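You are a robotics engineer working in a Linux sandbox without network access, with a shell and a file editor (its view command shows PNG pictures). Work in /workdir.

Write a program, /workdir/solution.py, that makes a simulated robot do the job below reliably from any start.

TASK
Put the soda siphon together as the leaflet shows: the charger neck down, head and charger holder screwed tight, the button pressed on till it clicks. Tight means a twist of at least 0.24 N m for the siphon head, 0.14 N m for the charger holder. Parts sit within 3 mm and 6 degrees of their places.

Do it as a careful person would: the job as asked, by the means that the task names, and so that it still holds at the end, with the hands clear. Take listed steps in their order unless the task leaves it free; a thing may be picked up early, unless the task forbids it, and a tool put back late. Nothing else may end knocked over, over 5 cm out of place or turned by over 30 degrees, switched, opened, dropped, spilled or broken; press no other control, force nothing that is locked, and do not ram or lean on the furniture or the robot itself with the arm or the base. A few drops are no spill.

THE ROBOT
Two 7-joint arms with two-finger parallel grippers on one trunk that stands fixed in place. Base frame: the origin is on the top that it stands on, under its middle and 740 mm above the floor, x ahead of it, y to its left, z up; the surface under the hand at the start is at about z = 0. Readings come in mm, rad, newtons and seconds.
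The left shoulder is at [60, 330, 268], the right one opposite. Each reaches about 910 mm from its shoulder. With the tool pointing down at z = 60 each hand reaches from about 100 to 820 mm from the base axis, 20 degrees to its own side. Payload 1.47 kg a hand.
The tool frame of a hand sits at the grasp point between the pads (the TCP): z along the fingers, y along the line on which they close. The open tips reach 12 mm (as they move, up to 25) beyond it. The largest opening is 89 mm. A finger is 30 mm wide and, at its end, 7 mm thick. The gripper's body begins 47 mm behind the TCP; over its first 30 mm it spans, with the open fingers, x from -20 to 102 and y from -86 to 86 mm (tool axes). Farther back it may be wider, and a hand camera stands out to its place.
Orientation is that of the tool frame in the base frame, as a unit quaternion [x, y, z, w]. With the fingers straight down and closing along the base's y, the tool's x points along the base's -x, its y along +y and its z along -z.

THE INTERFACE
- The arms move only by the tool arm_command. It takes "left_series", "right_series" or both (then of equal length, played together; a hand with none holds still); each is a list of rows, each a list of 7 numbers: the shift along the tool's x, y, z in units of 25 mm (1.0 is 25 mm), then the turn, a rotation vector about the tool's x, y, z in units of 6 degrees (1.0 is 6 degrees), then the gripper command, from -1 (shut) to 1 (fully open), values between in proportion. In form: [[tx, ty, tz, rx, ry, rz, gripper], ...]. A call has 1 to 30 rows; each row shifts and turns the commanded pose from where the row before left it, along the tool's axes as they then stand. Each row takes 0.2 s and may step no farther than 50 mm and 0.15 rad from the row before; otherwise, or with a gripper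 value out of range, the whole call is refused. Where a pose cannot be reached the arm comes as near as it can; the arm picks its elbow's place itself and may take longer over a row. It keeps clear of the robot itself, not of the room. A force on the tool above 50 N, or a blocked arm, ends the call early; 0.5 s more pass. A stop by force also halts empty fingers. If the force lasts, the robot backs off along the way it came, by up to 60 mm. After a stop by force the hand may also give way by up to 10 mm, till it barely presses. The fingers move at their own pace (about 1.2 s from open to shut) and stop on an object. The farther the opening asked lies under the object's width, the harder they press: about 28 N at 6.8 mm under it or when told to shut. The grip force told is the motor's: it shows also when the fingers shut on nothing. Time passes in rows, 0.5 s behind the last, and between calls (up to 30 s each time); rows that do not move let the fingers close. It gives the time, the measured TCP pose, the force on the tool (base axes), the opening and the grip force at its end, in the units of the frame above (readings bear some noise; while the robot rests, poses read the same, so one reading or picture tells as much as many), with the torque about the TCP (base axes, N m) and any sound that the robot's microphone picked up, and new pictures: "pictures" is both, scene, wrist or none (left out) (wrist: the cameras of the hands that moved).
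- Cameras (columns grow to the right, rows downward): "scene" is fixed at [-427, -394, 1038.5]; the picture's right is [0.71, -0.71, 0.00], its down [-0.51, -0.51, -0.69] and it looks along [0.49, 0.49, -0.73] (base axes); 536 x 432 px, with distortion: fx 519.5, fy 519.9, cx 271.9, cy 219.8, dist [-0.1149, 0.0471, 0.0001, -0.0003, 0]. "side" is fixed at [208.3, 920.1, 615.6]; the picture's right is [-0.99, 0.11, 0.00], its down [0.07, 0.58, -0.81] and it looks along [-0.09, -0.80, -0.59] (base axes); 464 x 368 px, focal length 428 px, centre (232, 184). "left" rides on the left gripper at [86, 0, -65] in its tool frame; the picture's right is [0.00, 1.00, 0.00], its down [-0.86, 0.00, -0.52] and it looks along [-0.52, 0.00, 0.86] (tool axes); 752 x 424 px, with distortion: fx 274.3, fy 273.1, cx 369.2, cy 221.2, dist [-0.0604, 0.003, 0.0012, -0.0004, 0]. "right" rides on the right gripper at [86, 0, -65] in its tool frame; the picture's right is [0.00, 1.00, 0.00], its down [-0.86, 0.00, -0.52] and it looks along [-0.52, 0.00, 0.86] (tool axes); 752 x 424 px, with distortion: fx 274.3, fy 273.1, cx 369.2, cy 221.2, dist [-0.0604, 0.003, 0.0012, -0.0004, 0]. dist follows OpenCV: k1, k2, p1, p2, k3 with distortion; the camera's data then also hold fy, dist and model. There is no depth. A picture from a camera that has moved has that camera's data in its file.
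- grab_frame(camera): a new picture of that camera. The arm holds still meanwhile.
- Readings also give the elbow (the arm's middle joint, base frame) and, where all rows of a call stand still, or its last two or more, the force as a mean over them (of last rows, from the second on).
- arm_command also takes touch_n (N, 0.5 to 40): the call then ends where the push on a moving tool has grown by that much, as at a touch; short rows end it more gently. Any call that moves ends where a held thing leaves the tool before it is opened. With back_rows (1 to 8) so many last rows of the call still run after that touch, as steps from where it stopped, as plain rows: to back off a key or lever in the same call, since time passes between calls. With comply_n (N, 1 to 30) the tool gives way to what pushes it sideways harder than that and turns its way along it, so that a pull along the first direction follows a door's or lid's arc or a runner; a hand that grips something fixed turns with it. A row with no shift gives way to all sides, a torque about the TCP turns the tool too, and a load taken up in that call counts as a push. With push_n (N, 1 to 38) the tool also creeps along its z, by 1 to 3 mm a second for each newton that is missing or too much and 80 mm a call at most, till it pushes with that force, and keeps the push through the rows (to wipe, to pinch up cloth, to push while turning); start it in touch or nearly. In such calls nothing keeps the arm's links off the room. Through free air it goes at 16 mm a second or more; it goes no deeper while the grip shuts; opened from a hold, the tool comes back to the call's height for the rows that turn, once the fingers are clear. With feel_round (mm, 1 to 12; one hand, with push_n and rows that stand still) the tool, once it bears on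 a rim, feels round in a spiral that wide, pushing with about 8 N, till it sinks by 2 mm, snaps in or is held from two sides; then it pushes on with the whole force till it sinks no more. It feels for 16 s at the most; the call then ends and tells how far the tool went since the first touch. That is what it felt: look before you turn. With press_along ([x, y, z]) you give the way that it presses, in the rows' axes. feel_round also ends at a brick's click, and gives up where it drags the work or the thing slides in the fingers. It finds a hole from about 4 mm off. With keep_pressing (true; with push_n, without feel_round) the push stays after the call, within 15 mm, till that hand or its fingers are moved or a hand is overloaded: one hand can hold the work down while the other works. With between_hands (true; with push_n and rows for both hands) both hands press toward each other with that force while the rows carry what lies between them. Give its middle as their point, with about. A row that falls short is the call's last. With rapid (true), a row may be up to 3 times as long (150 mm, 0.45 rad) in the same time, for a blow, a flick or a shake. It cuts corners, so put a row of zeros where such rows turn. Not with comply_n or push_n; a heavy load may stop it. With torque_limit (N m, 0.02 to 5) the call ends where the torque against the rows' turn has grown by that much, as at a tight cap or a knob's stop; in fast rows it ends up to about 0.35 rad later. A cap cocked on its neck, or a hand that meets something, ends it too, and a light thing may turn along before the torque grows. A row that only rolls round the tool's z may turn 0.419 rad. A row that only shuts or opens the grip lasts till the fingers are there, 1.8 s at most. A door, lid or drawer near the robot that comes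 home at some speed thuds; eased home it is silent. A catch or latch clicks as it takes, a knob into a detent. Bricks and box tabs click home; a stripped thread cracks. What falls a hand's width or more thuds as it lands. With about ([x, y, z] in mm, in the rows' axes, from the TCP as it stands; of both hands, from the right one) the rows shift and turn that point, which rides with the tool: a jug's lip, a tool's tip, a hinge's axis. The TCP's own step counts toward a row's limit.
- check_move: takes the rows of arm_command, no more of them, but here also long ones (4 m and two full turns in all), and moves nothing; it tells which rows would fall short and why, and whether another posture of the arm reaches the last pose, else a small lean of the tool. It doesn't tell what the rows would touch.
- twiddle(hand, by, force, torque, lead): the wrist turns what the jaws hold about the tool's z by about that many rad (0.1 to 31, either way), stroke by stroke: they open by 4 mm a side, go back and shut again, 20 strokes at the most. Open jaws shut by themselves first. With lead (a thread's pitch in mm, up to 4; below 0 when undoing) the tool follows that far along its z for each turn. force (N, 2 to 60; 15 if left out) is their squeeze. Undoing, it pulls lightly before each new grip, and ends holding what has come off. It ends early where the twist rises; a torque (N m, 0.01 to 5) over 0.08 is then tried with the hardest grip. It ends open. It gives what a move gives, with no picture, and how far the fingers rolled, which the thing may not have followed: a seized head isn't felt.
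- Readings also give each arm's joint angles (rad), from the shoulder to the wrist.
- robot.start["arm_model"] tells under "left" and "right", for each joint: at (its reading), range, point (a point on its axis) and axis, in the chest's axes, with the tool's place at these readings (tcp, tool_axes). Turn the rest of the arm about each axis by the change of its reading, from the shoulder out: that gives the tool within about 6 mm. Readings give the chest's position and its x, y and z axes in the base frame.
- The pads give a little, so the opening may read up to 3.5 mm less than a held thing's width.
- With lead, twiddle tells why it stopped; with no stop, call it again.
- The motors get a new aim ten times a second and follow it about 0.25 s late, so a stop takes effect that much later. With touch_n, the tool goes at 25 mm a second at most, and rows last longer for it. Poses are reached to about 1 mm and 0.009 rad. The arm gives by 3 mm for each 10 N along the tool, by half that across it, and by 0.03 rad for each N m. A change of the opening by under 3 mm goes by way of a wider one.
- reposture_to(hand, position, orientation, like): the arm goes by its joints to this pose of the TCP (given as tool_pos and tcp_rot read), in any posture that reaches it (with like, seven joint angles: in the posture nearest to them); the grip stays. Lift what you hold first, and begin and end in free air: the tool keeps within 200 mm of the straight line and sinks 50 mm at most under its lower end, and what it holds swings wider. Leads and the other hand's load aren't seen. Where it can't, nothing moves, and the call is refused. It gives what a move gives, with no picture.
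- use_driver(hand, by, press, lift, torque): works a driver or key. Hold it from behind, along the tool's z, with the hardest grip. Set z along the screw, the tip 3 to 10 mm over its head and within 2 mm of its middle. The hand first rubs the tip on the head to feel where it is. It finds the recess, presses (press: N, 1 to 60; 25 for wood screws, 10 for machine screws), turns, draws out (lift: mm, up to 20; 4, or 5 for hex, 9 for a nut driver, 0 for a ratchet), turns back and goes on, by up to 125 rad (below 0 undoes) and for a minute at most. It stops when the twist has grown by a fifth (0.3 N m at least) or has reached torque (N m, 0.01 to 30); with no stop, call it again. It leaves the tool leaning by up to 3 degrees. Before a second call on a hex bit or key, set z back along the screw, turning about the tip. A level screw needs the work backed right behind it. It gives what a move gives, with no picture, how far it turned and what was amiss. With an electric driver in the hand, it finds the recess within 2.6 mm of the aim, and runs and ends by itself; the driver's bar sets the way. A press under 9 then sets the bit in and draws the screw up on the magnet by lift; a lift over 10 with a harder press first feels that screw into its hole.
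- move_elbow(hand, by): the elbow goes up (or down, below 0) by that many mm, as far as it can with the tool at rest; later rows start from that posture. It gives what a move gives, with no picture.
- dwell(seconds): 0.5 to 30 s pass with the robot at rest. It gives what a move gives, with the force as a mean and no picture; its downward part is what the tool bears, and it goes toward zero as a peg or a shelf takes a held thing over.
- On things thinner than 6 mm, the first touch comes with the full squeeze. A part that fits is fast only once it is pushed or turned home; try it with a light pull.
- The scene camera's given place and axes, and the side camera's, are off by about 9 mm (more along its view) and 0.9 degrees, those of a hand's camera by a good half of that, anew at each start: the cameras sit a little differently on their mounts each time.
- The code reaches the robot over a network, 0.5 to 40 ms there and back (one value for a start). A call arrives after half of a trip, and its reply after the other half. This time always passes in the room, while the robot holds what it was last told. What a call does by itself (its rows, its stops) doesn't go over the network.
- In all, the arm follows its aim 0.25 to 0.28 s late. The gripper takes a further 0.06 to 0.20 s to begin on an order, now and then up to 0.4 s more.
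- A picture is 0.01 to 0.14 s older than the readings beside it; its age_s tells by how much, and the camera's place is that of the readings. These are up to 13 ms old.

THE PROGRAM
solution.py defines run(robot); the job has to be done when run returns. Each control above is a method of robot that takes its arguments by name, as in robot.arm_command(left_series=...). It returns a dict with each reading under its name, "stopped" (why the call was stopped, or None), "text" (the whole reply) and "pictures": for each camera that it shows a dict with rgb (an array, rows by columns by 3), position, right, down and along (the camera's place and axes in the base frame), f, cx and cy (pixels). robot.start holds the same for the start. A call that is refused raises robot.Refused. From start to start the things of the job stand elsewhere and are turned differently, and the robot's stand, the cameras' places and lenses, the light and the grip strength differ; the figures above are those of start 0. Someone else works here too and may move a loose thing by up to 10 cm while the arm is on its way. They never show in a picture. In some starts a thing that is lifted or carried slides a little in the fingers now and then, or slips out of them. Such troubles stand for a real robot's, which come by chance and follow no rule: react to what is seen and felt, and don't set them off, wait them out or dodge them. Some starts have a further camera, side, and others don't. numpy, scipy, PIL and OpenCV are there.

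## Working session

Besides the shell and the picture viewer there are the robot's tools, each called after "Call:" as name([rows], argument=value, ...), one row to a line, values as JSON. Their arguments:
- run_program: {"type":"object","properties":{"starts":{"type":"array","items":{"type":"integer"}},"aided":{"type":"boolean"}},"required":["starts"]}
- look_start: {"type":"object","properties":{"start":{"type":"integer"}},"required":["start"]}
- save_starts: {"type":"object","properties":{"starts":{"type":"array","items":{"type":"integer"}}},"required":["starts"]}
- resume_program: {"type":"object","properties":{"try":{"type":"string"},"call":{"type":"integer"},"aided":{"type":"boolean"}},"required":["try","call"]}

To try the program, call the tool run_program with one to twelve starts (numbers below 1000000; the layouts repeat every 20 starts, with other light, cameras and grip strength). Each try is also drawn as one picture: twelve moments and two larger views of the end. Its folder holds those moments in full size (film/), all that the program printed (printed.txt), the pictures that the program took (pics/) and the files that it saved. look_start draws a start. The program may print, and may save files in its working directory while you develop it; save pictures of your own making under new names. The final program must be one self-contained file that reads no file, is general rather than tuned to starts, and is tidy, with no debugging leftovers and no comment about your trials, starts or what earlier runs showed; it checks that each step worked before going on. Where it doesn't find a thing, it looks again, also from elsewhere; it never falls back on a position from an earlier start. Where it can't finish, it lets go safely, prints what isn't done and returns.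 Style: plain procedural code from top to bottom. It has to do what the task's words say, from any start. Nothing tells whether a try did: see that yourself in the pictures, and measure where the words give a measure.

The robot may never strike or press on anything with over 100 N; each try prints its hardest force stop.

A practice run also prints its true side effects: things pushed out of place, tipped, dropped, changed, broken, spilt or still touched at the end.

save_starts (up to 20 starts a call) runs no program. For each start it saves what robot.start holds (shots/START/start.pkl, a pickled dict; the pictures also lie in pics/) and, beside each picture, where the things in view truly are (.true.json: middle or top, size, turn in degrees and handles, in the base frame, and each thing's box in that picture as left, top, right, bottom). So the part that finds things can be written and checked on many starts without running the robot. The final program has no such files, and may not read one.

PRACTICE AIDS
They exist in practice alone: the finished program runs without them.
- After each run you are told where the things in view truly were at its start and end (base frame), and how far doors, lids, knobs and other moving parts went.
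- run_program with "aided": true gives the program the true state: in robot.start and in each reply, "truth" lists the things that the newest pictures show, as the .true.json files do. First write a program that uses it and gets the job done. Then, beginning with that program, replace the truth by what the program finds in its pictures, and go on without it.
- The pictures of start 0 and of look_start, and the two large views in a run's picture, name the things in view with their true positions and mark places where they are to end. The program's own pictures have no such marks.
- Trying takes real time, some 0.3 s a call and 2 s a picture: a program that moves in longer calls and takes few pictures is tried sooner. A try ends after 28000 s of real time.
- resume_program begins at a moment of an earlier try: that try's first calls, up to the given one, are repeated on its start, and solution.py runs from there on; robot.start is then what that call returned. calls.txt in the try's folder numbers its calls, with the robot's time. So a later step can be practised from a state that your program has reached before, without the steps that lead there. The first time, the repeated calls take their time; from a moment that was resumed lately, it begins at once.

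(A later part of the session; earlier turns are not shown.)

```bash
cd /workdir; ls dev; wc -l dev/p*.py; cat dev/mk.sh; cat dev/p1_arm.py
```

```text
base0.py
devlog.py
kin0.py
loadrun.py
mk.sh
mock.py
off.py
old5
old6
p1_arm.py
p2_camera.py
p3_table.py
p4_shapes.py
p5_fit.py
p6_find.py
p7_survey.py
p8_plan.py
p9_job.py
tabs.pkl
viz.py
x_collect.py
x_common.py
x_drop.py
x_exp1.py
x_exp2.py
x_exp3.py
x_exp4.py
x_keep.py
x_probe.py
x_run.py
   609 dev/p1_arm.py
   173 dev/p2_camera.py
    45 dev/p3_table.py
   142 dev/p4_shapes.py
   118 dev/p5_fit.py
   249 dev/p6_find.py
   116 dev/p7_survey.py
   302 dev/p8_plan.py
   419 dev/p9_job.py
  2173 total
#!/bin/sh
# usage: mk.sh file...   (dev build: all parts + devlog + extras)
cd /workdir/dev && cat p[0-9]*.py devlog.py "$@" > ../solution.py
"""Assemble the soda siphon: level tube, riser tube, gasket, head, button, charger, charger holder.

Units are mm, rad and newtons, in the base frame unless a name says otherwise.
"""
import math

import cv2
import numpy as np
from scipy import ndimage
from scipy.optimize import least_squares
from scipy.spatial import cKDTree
from scipy.spatial.transform import Rotation

HANDS = ('left', 'right')
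UP = np.array([0.0, 0.0, 1.0])

state = {}   # the robot, its newest readings, what each hand holds, the hand cameras' mounts
world = {}   # name of a loose thing -> its pose, as last seen or set down
stack = {}   # name of a part that sits on the bottle -> its pose in the bottle's frame


class Trouble(Exception):
    """A step did not work, but may be tried again."""


class Stuck(Exception):
    """The job cannot go on."""


# ---------------------------------------------------------------- small geometry

def yaw_of(rot):
    return math.atan2(rot[1, 0], rot[0, 0])


def tilt_of(rot):
    return math.acos(np.clip(rot[2, 2], -1, 1))


def unit(v):
    return v / np.linalg.norm(v, axis=-1, keepdims=True)


def turn_by(vector):
    return Rotation.from_rotvec(vector).as_matrix()


def turn_of(rot):
    return Rotation.from_matrix(rot).as_rotvec()


def heading(angle):
    return np.array([math.cos(angle), math.sin(angle), 0.0])


def tool_down(yaw, lean=0.0):
    """The tool pointing down, its camera looking toward yaw, its fingers leaning toward yaw."""
    return turn_by(UP * yaw) @ turn_by([0.0, -lean, 0.0]) @ np.diag([-1.0, 1.0, -1.0])


def standing(x, y, z=0.0, yaw=0.0):
    """The pose of an upright thing: the middle of its foot, and its axes."""
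    return np.array([x, y, z], float), turn_by(UP * yaw)


def compose(outer, inner):
    return outer[0] + outer[1] @ inner[0], outer[1] @ inner[1]


def invert(pose):
    return -pose[1].T @ pose[0], pose[1].T


def shifted(pose, by):
    return pose[0] + np.asarray(by, float), pose[1]


# ---------------------------------------------------------------- kinematics

JOINT_POINTS = np.array([[0, 0, 0], [0, 0, 0], [0, 0, 293], [52.5, 0, 293],
                         [-25, 0, 635.5], [-25, 0, 635.5], [-101, 0, 732.5]])
TCP_AT_ZERO = np.array([-101, 0, 882.3])
TOOL_AT_ZERO = np.diag([-1.0, -1.0, 1.0])
JOINT_LOW = np.array([-3.054, -2.024, -3.054, -0.052, -3.054, -1.658, -3.054])
JOINT_HIGH = np.array([3.054, 2.059, 3.054, 3.159, 3.054, 3.106, 3.054])
MIRROR = {'left': -1.0, 'right': 1.0}
WIDEST = 88.7


def shoulder(hand):
    return np.array([60.0, -330.0 * MIRROR[hand], 268.0])


def link_frames(hand, joints):
    """Turn and shift of each link from its place at zero angles, for many postures at once."""
    count = len(joints)
    rot, shift = np.tile(np.eye(3), (count, 1, 1)), np.tile(shoulder(hand), (count, 1))
    rots, shifts = [], []
    for i in range(7):
        angle = joints[:, i] * (MIRROR[hand] if i % 2 == 0 else 1.0)
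        a, b = (0, 1) if i % 2 == 0 else (2, 0)
        turn = np.tile(np.eye(3), (count, 1, 1))
        turn[:, a, a] = turn[:, b, b] = np.cos(angle)
        turn[:, b, a], turn[:, a, b] = np.sin(angle), -np.sin(angle)
        pivot = shift + rot @ JOINT_POINTS[i]
        rot = rot @ turn
        shift = pivot - rot @ JOINT_POINTS[i]
        rots.append(rot)
        shifts.append(shift)
    return np.stack(rots, 1), np.stack(shifts, 1)


def tool_poses(hand, joints):
    rots, shifts = link_frames(hand, joints)
    return shifts[:, 6] + rots[:, 6] @ TCP_AT_ZERO, rots[:, 6] @ TOOL_AT_ZERO


def solve_joints(hand, places, rots, seeds, rounds=22):
    """Postures near the seeds that reach the poses, and which of them do."""
    joints = np.array(seeds, float)
    for _ in range(rounds):
        link_rots, shifts = link_frames(hand, joints)
        tcp = shifts[:, 6] + link_rots[:, 6] @ TCP_AT_ZERO
        left_over = rots @ (link_rots[:, 6] @ TOOL_AT_ZERO).transpose(0, 2, 1)
        miss = np.hstack([(places - tcp) / 300, turn_of(left_over)])
        axes = np.stack([link_rots[:, i, :, 1] if i % 2 else link_rots[:, i, :, 2] * MIRROR[hand]
                         for i in range(7)], 1)
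        pivots = shifts + np.einsum('nijk,ik->nij', link_rots, JOINT_POINTS)
        slope = np.concatenate([np.cross(axes, tcp[:, None] - pivots) / 300, axes], 2)
        normal = slope.transpose(0, 2, 1) @ slope + 1e-3 * np.eye(6)
        step = (slope @ np.linalg.solve(normal, miss[..., None]))[..., 0]
        step /= np.maximum(1, np.abs(step).max(1, keepdims=True) / 0.4)
        joints = np.clip(joints + step, JOINT_LOW + 0.04, JOINT_HIGH - 0.04)
    return joints, np.linalg.norm(miss, axis=1) < 3e-3


def seed_joints(hand, places, rots, swing):
    """Elbow-up postures that face the poses, the elbow swung aside by an angle."""
    wrists = places - 220 * rots[:, :, 2] - shoulder(hand)
    joints = np.tile([0.0, -0.3, 0.0, 2.1, 0.0, 1.3, 0.0], (len(places), 1))
    joints[:, 0] = MIRROR[hand] * np.arctan2(wrists[:, 1], wrists[:, 0]) + swing
    joints[:, 2] = -swing
    rest = tool_poses(hand, joints)[1].transpose(0, 2, 1) @ rots
    joints[:, 6] = MIRROR[hand] * np.arctan2(rest[:, 1, 0] - rest[:, 0, 1], rest[:, 0, 0] + rest[:, 1, 1])
    return np.clip(joints, JOINT_LOW + 0.04, JOINT_HIGH - 0.04)


# ---------------------------------------------------------------- the robot's and the things' bulk

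# link, x, y, z, radius: the right arm at zero angles; the left one is its mirror image
ARM_BALLS = np.array([
    [0, 0, 0, -60, 50], [0, 0, 0, 0, 54], [0, 0, 40, 0, 52],
    [1, 0, 85, 0, 52], [1, 0, 85, 60, 52], [1, 0, 70, 115, 50], [1, 0, 15, 130, 50],
    [2, 0, 0, 190, 50], [2, 25, 0, 245, 50], [2, 52, 0, 293, 52],
    [3, 52, -50, 293, 50], [3, 52, -95, 293, 48], [3, 10, -100, 350, 45], [3, -25, -90, 405, 48],
    [3, -25, -20, 415, 50], [3, -25, 0, 465, 48],
    [4, -25, 0, 510, 46], [4, -25, -50, 555, 36], [4, -25, -80, 600, 38], [4, -25, -65, 636, 44],
    [5, -25, -5, 636, 48], [5, -65, 0, 630, 48], [5, -101, 0, 615, 46], [5, -98, 0, 670, 46]])

# foot, axis, height, radius: the mast between the arms, and the arms' bases
FIXED_CYLINDERS = [
    ([0, 0, 0], UP, 64, 50), ([0, 0, 0], UP, 90, 38), ([-88, 0, 86], UP, 36, 33),
    ([0, 0, 105], unit(np.array([-160.0, 0, 595])), 620, 24), ([-160, 0, 700], UP, 200, 26),
    ([-110, 0, 800], UP, 180, 95)]
for side in (330, -330):
    FIXED_CYLINDERS += [([60, side, 0], UP, 215, 49), ([60, side, 0], UP, 14, 66), ([-8, side, 0], UP, 65, 30)]
BRACKET_FOOT, BRACKET_SIZE = np.array([-7.0, 0.0, 88.0]), (162.0, 54.0, 24.0)
FIXED_BALLS = np.array([[*(np.array(foot) + axis * z), radius * 1.08] for foot, axis, height, radius in FIXED_CYLINDERS if height > 60
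                        for z in np.linspace(min(0.7 * radius, height / 2), height - 0.4 * radius, 2 + int(2 * height / radius))])

# foot, height, radius of the upright cylinders that enclose each part
BULK = {
    'bottle': [((0, 0, 0), 122, 30), ((0, 0, 122), 18, 19)],
    'level tube': [((0, 0, 0), 41, 16)],
    'riser tube': [((0, 0, 0), 120, 6), ((0, 0, 120), 16, 13)],
    'gasket': [((0, 0, 0), 8, 15.5)],
    'head': [((0, 0, 0), 48, 25.5), ((0, 0, 48), 22, 13.5), ((41, 0, 25), 21, 11), ((41, 0, 46), 9, 5), ((61, 0, 26), 13, 8), ((74, 0, 13), 22, 9)],
    'button': [((0, 0, 0), 15, 9.5)],
    'charger': [((0, 0, 0), 64, 9)],
    'holder': [((0, 0, 0), 72, 18)],
    'rack': [((0, 0, 0), 75, 10)],
}
TABLE_SIZE = (850.0, 1300.0)
RACK_SIZE = (220.0, 70.0, 40.0)
LEAFLET_SIZE = (420.0, 198.0, 265.0)
LEAFLET_SLOPE = math.radians(60)


def tip_reach(width):
    """How far the finger tips reach beyond the TCP at an opening; they swing on an arc."""
    return math.sqrt(55.0 ** 2 - (35.5 - (WIDEST - width) / 2) ** 2) - 30.0


def hand_balls(width):
    """x, y, z, radius in the tool frame, from the wrist to the finger tips."""
    half, tip = width / 2, tip_reach(width)
    balls = [[0, 0, -175, 43], [0, 0, -140, 43], [0, 46, -165, 14], [0, -46, -165, 14], [-40, 0, -100, 29],
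             [96, 0, -80, 25], [62, 0, -108, 12], [0, 0, -70, 24]]
    for s in (-1, 1):
        balls += [[0, s * 18, -108, 35], [0, s * 29, -70, 25], [0, s * (43 + 0.37 * width), -40 - 0.31 * width, 13],
                  [0, s * (32 + 0.42 * width), -31 - 0.25 * width, 14], [0, s * (half + 12), tip - 46, 15]]
        balls += [[x, s * (half + 6.5), tip - back, 6.5] for x in (-8.5, 0, 8.5) for back in (32, 23, 14)]
        balls += [[x, s * (half + 3.5), tip - 3.5, 3.5] for x in (-11.5, -4, 4, 11.5)]
    return np.array(balls, float)


def load_balls(name, grip):
    """Balls round a held part; grip is its pose in the tool frame."""
    balls = []
    for foot, height, radius in BULK[name]:
        inset = min(height / 2, 0.7 * radius)
        for z in np.linspace(inset, height - inset, 1 + int(height / max(radius, 8))):
            balls.append([*(grip[0] + grip[1] @ (np.array(foot) + UP * z)), radius])
    return np.array(balls)


def robot_balls(hand, joints, in_tool):
    rots, shifts = link_frames(hand, joints)
    links = ARM_BALLS[:, 0].astype(int)
    arm = np.einsum('nkij,kj->nki', rots[:, links], ARM_BALLS[:, 1:4] * [1, MIRROR[hand], 1]) + shifts[:, links]
    on_last_link = in_tool[:, :3] @ TOOL_AT_ZERO.T + TCP_AT_ZERO
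    tool = on_last_link @ rots[:, 6].transpose(0, 2, 1) + shifts[:, 6, None]
    return np.concatenate([arm, tool], 1), np.concatenate([ARM_BALLS[:, 4], in_tool[:, 3]])


def cylinder_distance(points, foot, axis, height, radius):
    offset = points - np.asarray(foot, float)
    along = offset @ axis
    out = np.sqrt(np.maximum(np.einsum('...i,...i', offset, offset) - along ** 2, 0)) - radius
    over = np.abs(along - height / 2) - height / 2
    return np.hypot(np.maximum(out, 0), np.maximum(over, 0)) + np.minimum(np.maximum(out, over), 0)


def box_distance(local, size):
    out = np.abs(local - UP * size[2] / 2) - np.array(size) / 2
    return np.linalg.norm(np.maximum(out, 0), axis=-1) + np.minimum(out.max(-1), 0)


def pieces_of(name, pose):
    """A thing and, for the bottle, the parts that sit on it by now, each with its pose."""
    return [(name, pose)] + [(part, compose(pose, place)) for part, place in stack.items() if name == 'bottle']


def thing_distance(points, name, pose):
    local = (points - pose[0]) @ pose[1]
    if name == 'leaflet':
        before_face = local[..., 2] * math.cos(LEAFLET_SLOPE) - (local[..., 1] + LEAFLET_SIZE[1] / 2) * math.sin(LEAFLET_SLOPE)
        return np.maximum(box_distance(local, LEAFLET_SIZE), before_face) - 4
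    distance = np.min([cylinder_distance(points, place + rot @ foot, rot[:, 2], height, radius)
                       for piece, (place, rot) in pieces_of(name, pose) for foot, height, radius in BULK[piece]], 0)
    return np.minimum(distance, box_distance(local, RACK_SIZE) - 2) if name == 'rack' else distance


def room_distance(points, skip=()):
    """Distance of points from the things on the table and from the robot's fixed parts."""
    distance = np.min([cylinder_distance(points, *cylinder) for cylinder in FIXED_CYLINDERS], 0)
    distance = np.minimum(distance, box_distance(points - BRACKET_FOOT, BRACKET_SIZE))
    for name, pose in world.items():
        if name not in skip:
            distance = np.minimum(distance, thing_distance(points, name, pose))
    return distance


def wall_distance(points):
    """The wall runs along the table's far edge."""
    centre, axes = state['table']
    return TABLE_SIZE[0] / 2 - 10 - (points - centre) @ axes[:, 0]


def on_table(points, margin):
    centre, axes = state['table']
    return (np.abs((points - centre) @ axes)[..., :2] < np.array(TABLE_SIZE) / 2 - margin).all(-1)


def ball_gaps(centres, radii, other_centres, other_radii):
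    squares = (np.einsum('nki,nki->nk', centres, centres)[:, :, None] - 2 * centres @ other_centres.transpose(0, 2, 1)
               + np.einsum('nki,nki->nk', other_centres, other_centres)[:, None])
    return (np.sqrt(np.maximum(squares, 0)) - radii[:, None] - other_radii).min((1, 2))


def clearance(hand, joints, width, load=None, near=(), table=True, beside=None):
    """The least gap that each posture leaves to the room, the other arm and the arm itself.

    The things named in near may be all but touched. Without table, so may the table, by fingers and load.
    Beside is the other arm's posture, if not its present one."""
    if len(joints) > 200:
        return np.concatenate([clearance(hand, joints[i:i + 200], width, load, near, table, beside)
                               for i in range(0, len(joints), 200)])
    in_tool = hand_balls(width) if load is None else np.vstack([hand_balls(width), load_balls(*load)])
    centres, radii = robot_balls(hand, joints, in_tool)
    wrist, flange = 16, len(ARM_BALLS)
    gap = (room_distance(centres[:, 7:], near) - radii[7:]).min(1)
    for name in near:
        close = (thing_distance(centres[:, 7:], name, world[name]) - radii[7:]).min(1)
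        gap = np.minimum(gap, np.where(close > -2, close + 18, close))
    heights = centres[:, 7:, 2] - radii[7:] - state['keep above']
    gap = np.minimum(gap, heights[:, :None if table else flange + 1].min(1))
    gap = np.minimum(gap, (wall_distance(centres) - radii).min(1))
    gap = np.minimum(gap, np.hypot(*(centres[:, 20, :2] - shoulder(hand)[:2]).T) - 40)
    gap = np.minimum(gap, ball_gaps(centres[:, wrist:], radii[wrist:], centres[:, :7], radii[:7]) - 4)
    gap = np.minimum(gap, ball_gaps(centres[:, flange + 4:], radii[flange + 4:], centres[:, 7:17], radii[7:17]))
    other = other_hand(hand)
    others, other_radii = robot_balls(other, (joints_of(other) if beside is None else beside)[None], hand_balls(WIDEST))
    return np.minimum(gap, ball_gaps(centres, radii, others, other_radii) - 6)


# ---------------------------------------------------------------- readings and plain moves

def other_hand(hand):
    return 'right' if hand == 'left' else 'left'


def joints_of(hand):
    return np.array(state['now'][hand + '_joint angles'], float)


def tool_of(hand):
    now = state['now']
    return np.array(now[hand + '_tool_pos'], float), Rotation.from_quat(now[hand + '_tcp_rot']).as_matrix()


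def opening_of(hand):
    return state['now'][hand + '_opening']


def grip_value(width):
    return float(np.clip(2 * width / WIDEST - 1, -1, 1))


def rows_to(hand, goal, stride, twist=0.12, start=None):
    """Rows that lead the tool straight to a pose, from where it stands or from another start."""
    place, rot = start or tool_of(hand)
    way, turn = goal[0] - place, turn_of(rot.T @ goal[1])
    count = max(1, math.ceil(np.linalg.norm(way) / stride), math.ceil(np.linalg.norm(turn) / twist))
    rows = []
    for _ in range(count):
        step = np.concatenate([rot.T @ way / count / 25, np.degrees(turn) / count / 6])
        rows.append([*map(float, step), grip_value(state['width'][hand])])
        rot = rot @ turn_by(turn / count)
    return rows


def in_reach(hand, path):
    """Whether the robot itself says that it can follow a path from where the tool stands."""
    rows = [row for start, goal in zip([None] + path[1:], path[1:]) for row in rows_to(hand, goal, 25.0, 0.5, start)]
    text = state['robot'].check_move(**{hand + '_series': rows[:30]})['text'] if rows else ''
    if 'fall short' in text: log('  check_move:', text[:200])  #DEV
    return 'fall short' not in text


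def roll_rows(hand, angle, step):
    count = max(1, math.ceil(abs(angle) / step))
    return [[0.0] * 5 + [math.degrees(angle / count) / 6, grip_value(state['width'][hand])] for _ in range(count)]


def still_rows(hand, count):
    return [[0.0] * 6 + [grip_value(state['width'][hand])] for _ in range(count)]


def take_reply(hand, reply):
    """Note a move's readings and sounds, and whether the hand still has its load. Returns why it was stopped."""
    state['now'] = reply
    state['heard'] += ' '.join(line for line in reply['text'].splitlines() if line.startswith('heard'))
    log_call(hand)  #DEV
    if state['load'][hand] and (opening_of(hand) < 4 or 'left the tool' in (reply['stopped'] or '')):
        name, grip = state['load'][hand]
        state['load'][hand], state['last seen'][name] = None, compose(tool_of(hand), grip)[0]
        raise Trouble(f'the {name} left the fingers')
    return reply['stopped']


def play(hand, rows, **options):
    """Run rows; returns why they were stopped, or None."""
    for first in range(0, len(rows), 30):
        stopped = take_reply(hand, state['robot'].arm_command(**{hand + '_series': rows[first:first + 30]}, **options))
        if stopped:
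            return stopped
    return None


def slide(hand, goal, stride=20.0, within=4.0):
    """Move the tool straight through free air, and once or twice more if it ends too far from the goal."""
    for _ in range(3):
        if play(hand, rows_to(hand, goal, stride) + still_rows(hand, int(within < 1))):
            raise Trouble(f'the {hand} hand was stopped on its way')
        off = np.linalg.norm(tool_of(hand)[0] - goal[0])
        if off < within or off > 12:
            break
    if off > 5:
        raise Trouble(f'the {hand} hand fell short')


def feel_toward(hand, goal, force, stride=4.0):
    """Move the tool straight to a pose, but only till it touches something. Returns whether it did."""
    touched = bool(play(hand, rows_to(hand, goal, stride), touch_n=force))
    if not touched and np.linalg.norm(tool_of(hand)[0] - goal[0]) > 5:
        raise Trouble(f'the {hand} hand fell short')
    return touched


def set_fingers(hand, width):
    if width != state['width'][hand]:
        state['width'][hand] = width
        play(hand, still_rows(hand, 1))


# ---------------------------------------------------------------- planned moves

# joints 2 to 6 of an arm that is drawn up, loosely and tightly
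FOLDS = [(-0.45, 0.0, 1.95, 0.0, 1.65), (-0.9, 0.0, 2.2, 0.0, 1.8)]
JOINT_SWEEP = np.array([1, 1, 1, 1, 0.7, 0.7, 0.35])   # how much room a turn of each joint sweeps


def raised(hand, joints, fold):
    """A posture high over the table that faces the same way."""
    wrist = robot_balls(hand, joints[None], np.zeros((0, 4)))[0][0, 20] - shoulder(hand)
    return np.array([MIRROR[hand] * math.atan2(wrist[1], wrist[0]), *fold, joints[6]])


def passing_postures(hand, start, goal, count, scatter):
    """Postures, by chance, that a route may pass: near its ends, and high up between them."""
    dice = state['dice']
    overs = np.array([[raised(hand, end, fold) for end in (start, goal)] for fold in FOLDS])
    ends = overs[0] + dice.uniform(-0.2, 1.2, (count, 1, 1)) * (overs[1] - overs[0])
    share = dice.uniform(-1, 2, (count, 1))
    postures = (ends[:, 0] + np.clip(share, 0, 1) * (ends[:, 1] - ends[:, 0])
                + np.maximum(-share, 0) * (start - ends[:, 0]) + np.maximum(share - 1, 0) * (goal - ends[:, 1]))
    postures += scatter * dice.normal(size=(count, 7)) * dice.uniform(0, 1, (count, 1)) * [0.4, 0.3, 0.4, 0.3, 0.3, 0.3, 0.9]
    return np.clip(postures, JOINT_LOW + 0.1, JOINT_HIGH - 0.1)


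def nearby_postures(hand, tree, count):
    """Postures, by chance, with the tool a little higher than and aside from where routes of a tree end."""
    dice = state['dice']
    tips = np.array([tree[k][-1] for k in dice.integers(len(tree), size=count)])
    places, rots = tool_poses(hand, tips)
    return solve_joints(hand, places + dice.normal(70 * UP, 70, (count, 3)), rots, tips + dice.normal(0, 0.1, (count, 7)), 4)[0]


def advance(starts, targets, clear):
    """Which share of the way from each start to its target is clear."""
    starts, ways = np.broadcast_arrays(starts, targets - starts)
    counts = 1 + (np.abs(ways * JOINT_SWEEP).max(1) / 0.04).astype(int)
    done, alive = np.zeros(len(ways), int), np.arange(len(ways))
    while len(alive):
        shares = np.minimum((done[alive, None] + np.arange(1, 7)) / counts[alive, None], 1)
        postures = starts[alive, None] + shares[..., None] * ways[alive, None]
        passed = np.cumprod(clear(postures.reshape(-1, 7)).reshape(shares.shape), 1)
        done[alive] += passed.sum(1)
        alive = alive[passed.all(1) & (done[alive] < counts[alive])]
    return np.minimum(done / counts, 1)


def grow(tree, targets, clear):
    """Add to a tree of routes one toward each target. Returns the new routes, and which of them reach their targets."""
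    tips = np.array([route[-1] for route in tree])
    nearest = np.linalg.norm((targets[:, None] - tips) * JOINT_SWEEP, axis=2).argmin(1)
    shares = advance(tips[nearest], targets, clear)
    stops = tips[nearest] + np.where(shares < 1, 0.8 * shares, 1)[:, None] * (targets - tips[nearest])
    routes = [tree[k] + [stop] for k, stop in zip(nearest, stops)]
    tree += [route for route, share in zip(routes, shares) if share > 0]
    return routes, shares == 1


def route_length(route):
    return np.linalg.norm(np.diff(route, axis=0) * JOINT_SWEEP, axis=1).sum()


def shortened(route, clear):
    """A route with its corners cut where that is clear."""
    stops = np.vstack([np.linspace(a, b, 3, endpoint=False) for a, b in zip(route, route[1:])] + [route[-1]])
    kept = [0]
    while kept[-1] < len(stops) - 1:
        reached = np.flatnonzero(advance(stops[kept[-1]], stops[kept[-1] + 1:], clear) == 1)
        kept.append(kept[-1] + 1 + max(reached, default=0))
    return list(stops[kept])


def find_route(hand, goal, width, load):
    """Postures to pass on the way to a goal posture, or None. Routes are grown from both ends till two meet."""
    ends = np.array([joints_of(hand), goal])
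    end_places, end_gaps = tool_poses(hand, ends)[0], clearance(hand, ends, width, load)

    def clear(postures):
        """A route keeps 22 mm clear, but near its ends it need be no clearer than they are."""
        far = np.linalg.norm(tool_poses(hand, postures)[0][:, None] - end_places, axis=2)
        return clearance(hand, postures, width, load) >= np.minimum((end_gaps - 1.5 + 0.12 * far).min(1), 22)

    if end_gaps[1] < 1:
        return None
    if advance(ends[0], ends[1:], clear)[0] == 1:
        return [goal]
    trees = [[ends[0]]], [[ends[1]]]
    for attempt in range(80):
        side = attempt % 2
        targets = [passing_postures(hand, *ends, 16, min(0.7 + 0.1 * attempt, 2.0)), nearby_postures(hand, trees[side], 10)]
        outward = grow(trees[side], np.vstack(targets + state['trail'][hand][-6:] * (attempt < 6)), clear)[0]
        inward, met = grow(trees[1 - side], np.array([route[-1] for route in outward]), clear)
        if met.any():
            route = min((outward[k] + inward[k][-2::-1] for k in np.flatnonzero(met)), key=route_length)
            return shortened(shortened(route if side else route[::-1], clear)[::-1], clear)[1:]
    return None


def travel(hand, goal):
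    """Go by the joints to a posture; returns whether the arm got there."""
    route = find_route(hand, goal, opening_of(hand), state['load'][hand])
    if route is None:
        log('no route', hand, goal)  #DEV
        return False
    last = joints_of(hand)
    for corner in route:
        state['trail'][hand].append(last)
        legs = 1 + int(max(np.abs(corner - last)[:6].max() / 1.0, abs(corner[6] - last[6]) / 2.6))
        for joints in np.linspace(last, corner, legs + 1)[1:]:
            places, rots = tool_poses(hand, joints[None])
            try:
                reply = state['robot'].reposture_to(
                    hand=hand, position=places[0].tolist(),
                    orientation=Rotation.from_matrix(rots[0]).as_quat().tolist(), like=joints.tolist())
            except state['robot'].Refused as refusal:
                log('refused', hand, places[0], joints, refusal)  #DEV
                return False
            if take_reply(hand, reply):
                return False
            log_posture(hand, joints)  #DEV
        last = corner
    return True


def park_postures(hand):
    """Drawn-up postures that keep off the wall, those turned farthest to the arm's own side first."""
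    roll = float(np.clip(joints_of(hand)[6], -2.0, 2.0))
    postures = np.array([[bearing, *fold, roll] for bearing in np.arange(-1.1, 1.0, 0.25) for fold in FOLDS])
    centres, radii = robot_balls(hand, postures * [1, 1, 1, 1, 1, 1, 0], np.array([[0, 0, -80, 125.0]]))
    return postures[(wall_distance(centres) - radii).min(1) > 25]


def park(hand, postures=None):
    for goal in park_postures(hand)[:6] if postures is None else postures:
        if np.abs(joints_of(hand) - goal)[:6].max() < 0.05 or travel(hand, goal):
            return True
    return False


def rate_paths(hand, paths, width, load, near, beside):
    """Rate paths, each a list of tool poses joined by straight moves. The load counts at a path's start only.

    Returns (rating, index, postures), best first, for those that are in reach and clear."""
    swings = (0.0, -0.9, 0.9)
    places = np.array([[pose[0] for pose in path] for path in paths] * len(swings))
    rots = np.array([[pose[1] for pose in path] for path in paths] * len(swings))
    postures = np.zeros((*places.shape[:2], 7))
    postures[:, -1] = seed_joints(hand, places[:, -1], rots[:, -1], np.repeat(swings, len(paths)))
    gap = np.full(len(places), 30.0)
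    alive = np.flatnonzero(np.linalg.norm(places[:, -1] - shoulder(hand), axis=1) < 950)
    for k in reversed(range(places.shape[1])):
        if not len(alive):
            return []
        last = k == places.shape[1] - 1
        seeds = postures[alive, k if last else k + 1]
        postures[alive, k], reached = solve_joints(hand, places[alive, k], rots[alive, k], seeds, 22 if last else 6)
        alive = alive[reached]
        if len(alive):
            gaps = clearance(hand, postures[alive, k], width, None if k else load, near if k else (), False, beside)
            gap[alive] = np.minimum(gap[alive], gaps)
            alive = alive[gap[alive] > 2]
    margin = np.minimum(postures - JOINT_LOW, JOINT_HIGH - postures).min((1, 2))
    stretched, cramped = np.maximum(0.7 - postures[:, :, 3].min(1), 0), postures[:, :, 3].max(1) > 2.94
    rating = (np.minimum(gap, 22) + 40 * np.minimum(margin, 0.35) - 30 * stretched - 6 * cramped
              - 2.5 * np.abs(postures[:, -1, 2]) - 2.5 * np.abs(postures[:, -1, 4]))
    return [(rating[i], i % len(paths), postures[i]) for i in alive[np.argsort(-rating[alive])]]


def waiting_posture(hand, choice):
    """Where an arm may wait: from 0, far to its own side, to 1, far to the other."""
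    postures = park_postures(hand)
    return postures[round(choice * (len(postures) - 1))]


def best_way(hand, paths, width, near, beside, load=None):
    """The best path for a hand while the other arm has the posture beside, leaving out those tried in vain; or None."""
    for rating, i, postures in rate_paths(hand, paths, width, load, near, beside) if paths else ():
        if not any(hand == other and np.abs((postures[0] - tried) * [1, 1, 1, 1, 1, 1, 0.15]).max() < 0.25
                   for other, tried in state['tried']):
            return {'rating': rating, 'hand': hand, 'path': paths[i], 'postures': postures, 'width': width, 'beside': beside}
    return None


def best_of(ways):
    return max(filter(None, ways), key=lambda way: way['rating'], default=None)


def set_out(plan, *arguments):
    """Plan a way and bring its hand to the start of it; plan anew where the arms cannot get there."""
    for _ in range(8):
        way = plan(*arguments)
        if way is None:
            break
        hand, other = way['hand'], other_hand(way['hand'])
        log(plan.__name__, *[a for a in arguments[:1] if isinstance(a, str)], hand, 'rating %.0f' % way['rating'], way['postures'][0], 'tool z', way['path'][-1][1][:, 2])  #DEV
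        state['tried'].append((hand, way['postures'][0]))
        if state['load'][hand] is None:
            set_fingers(hand, way['width'])
        if way['beside'] is None or park(other, [way['beside']]) or (park(hand) and park(other, [way['beside']])):
            if travel(hand, way['postures'][0]) and in_reach(hand, way['path']):
                return way
    state['tried'].clear()
    raise Trouble('the arms found no way there')
```

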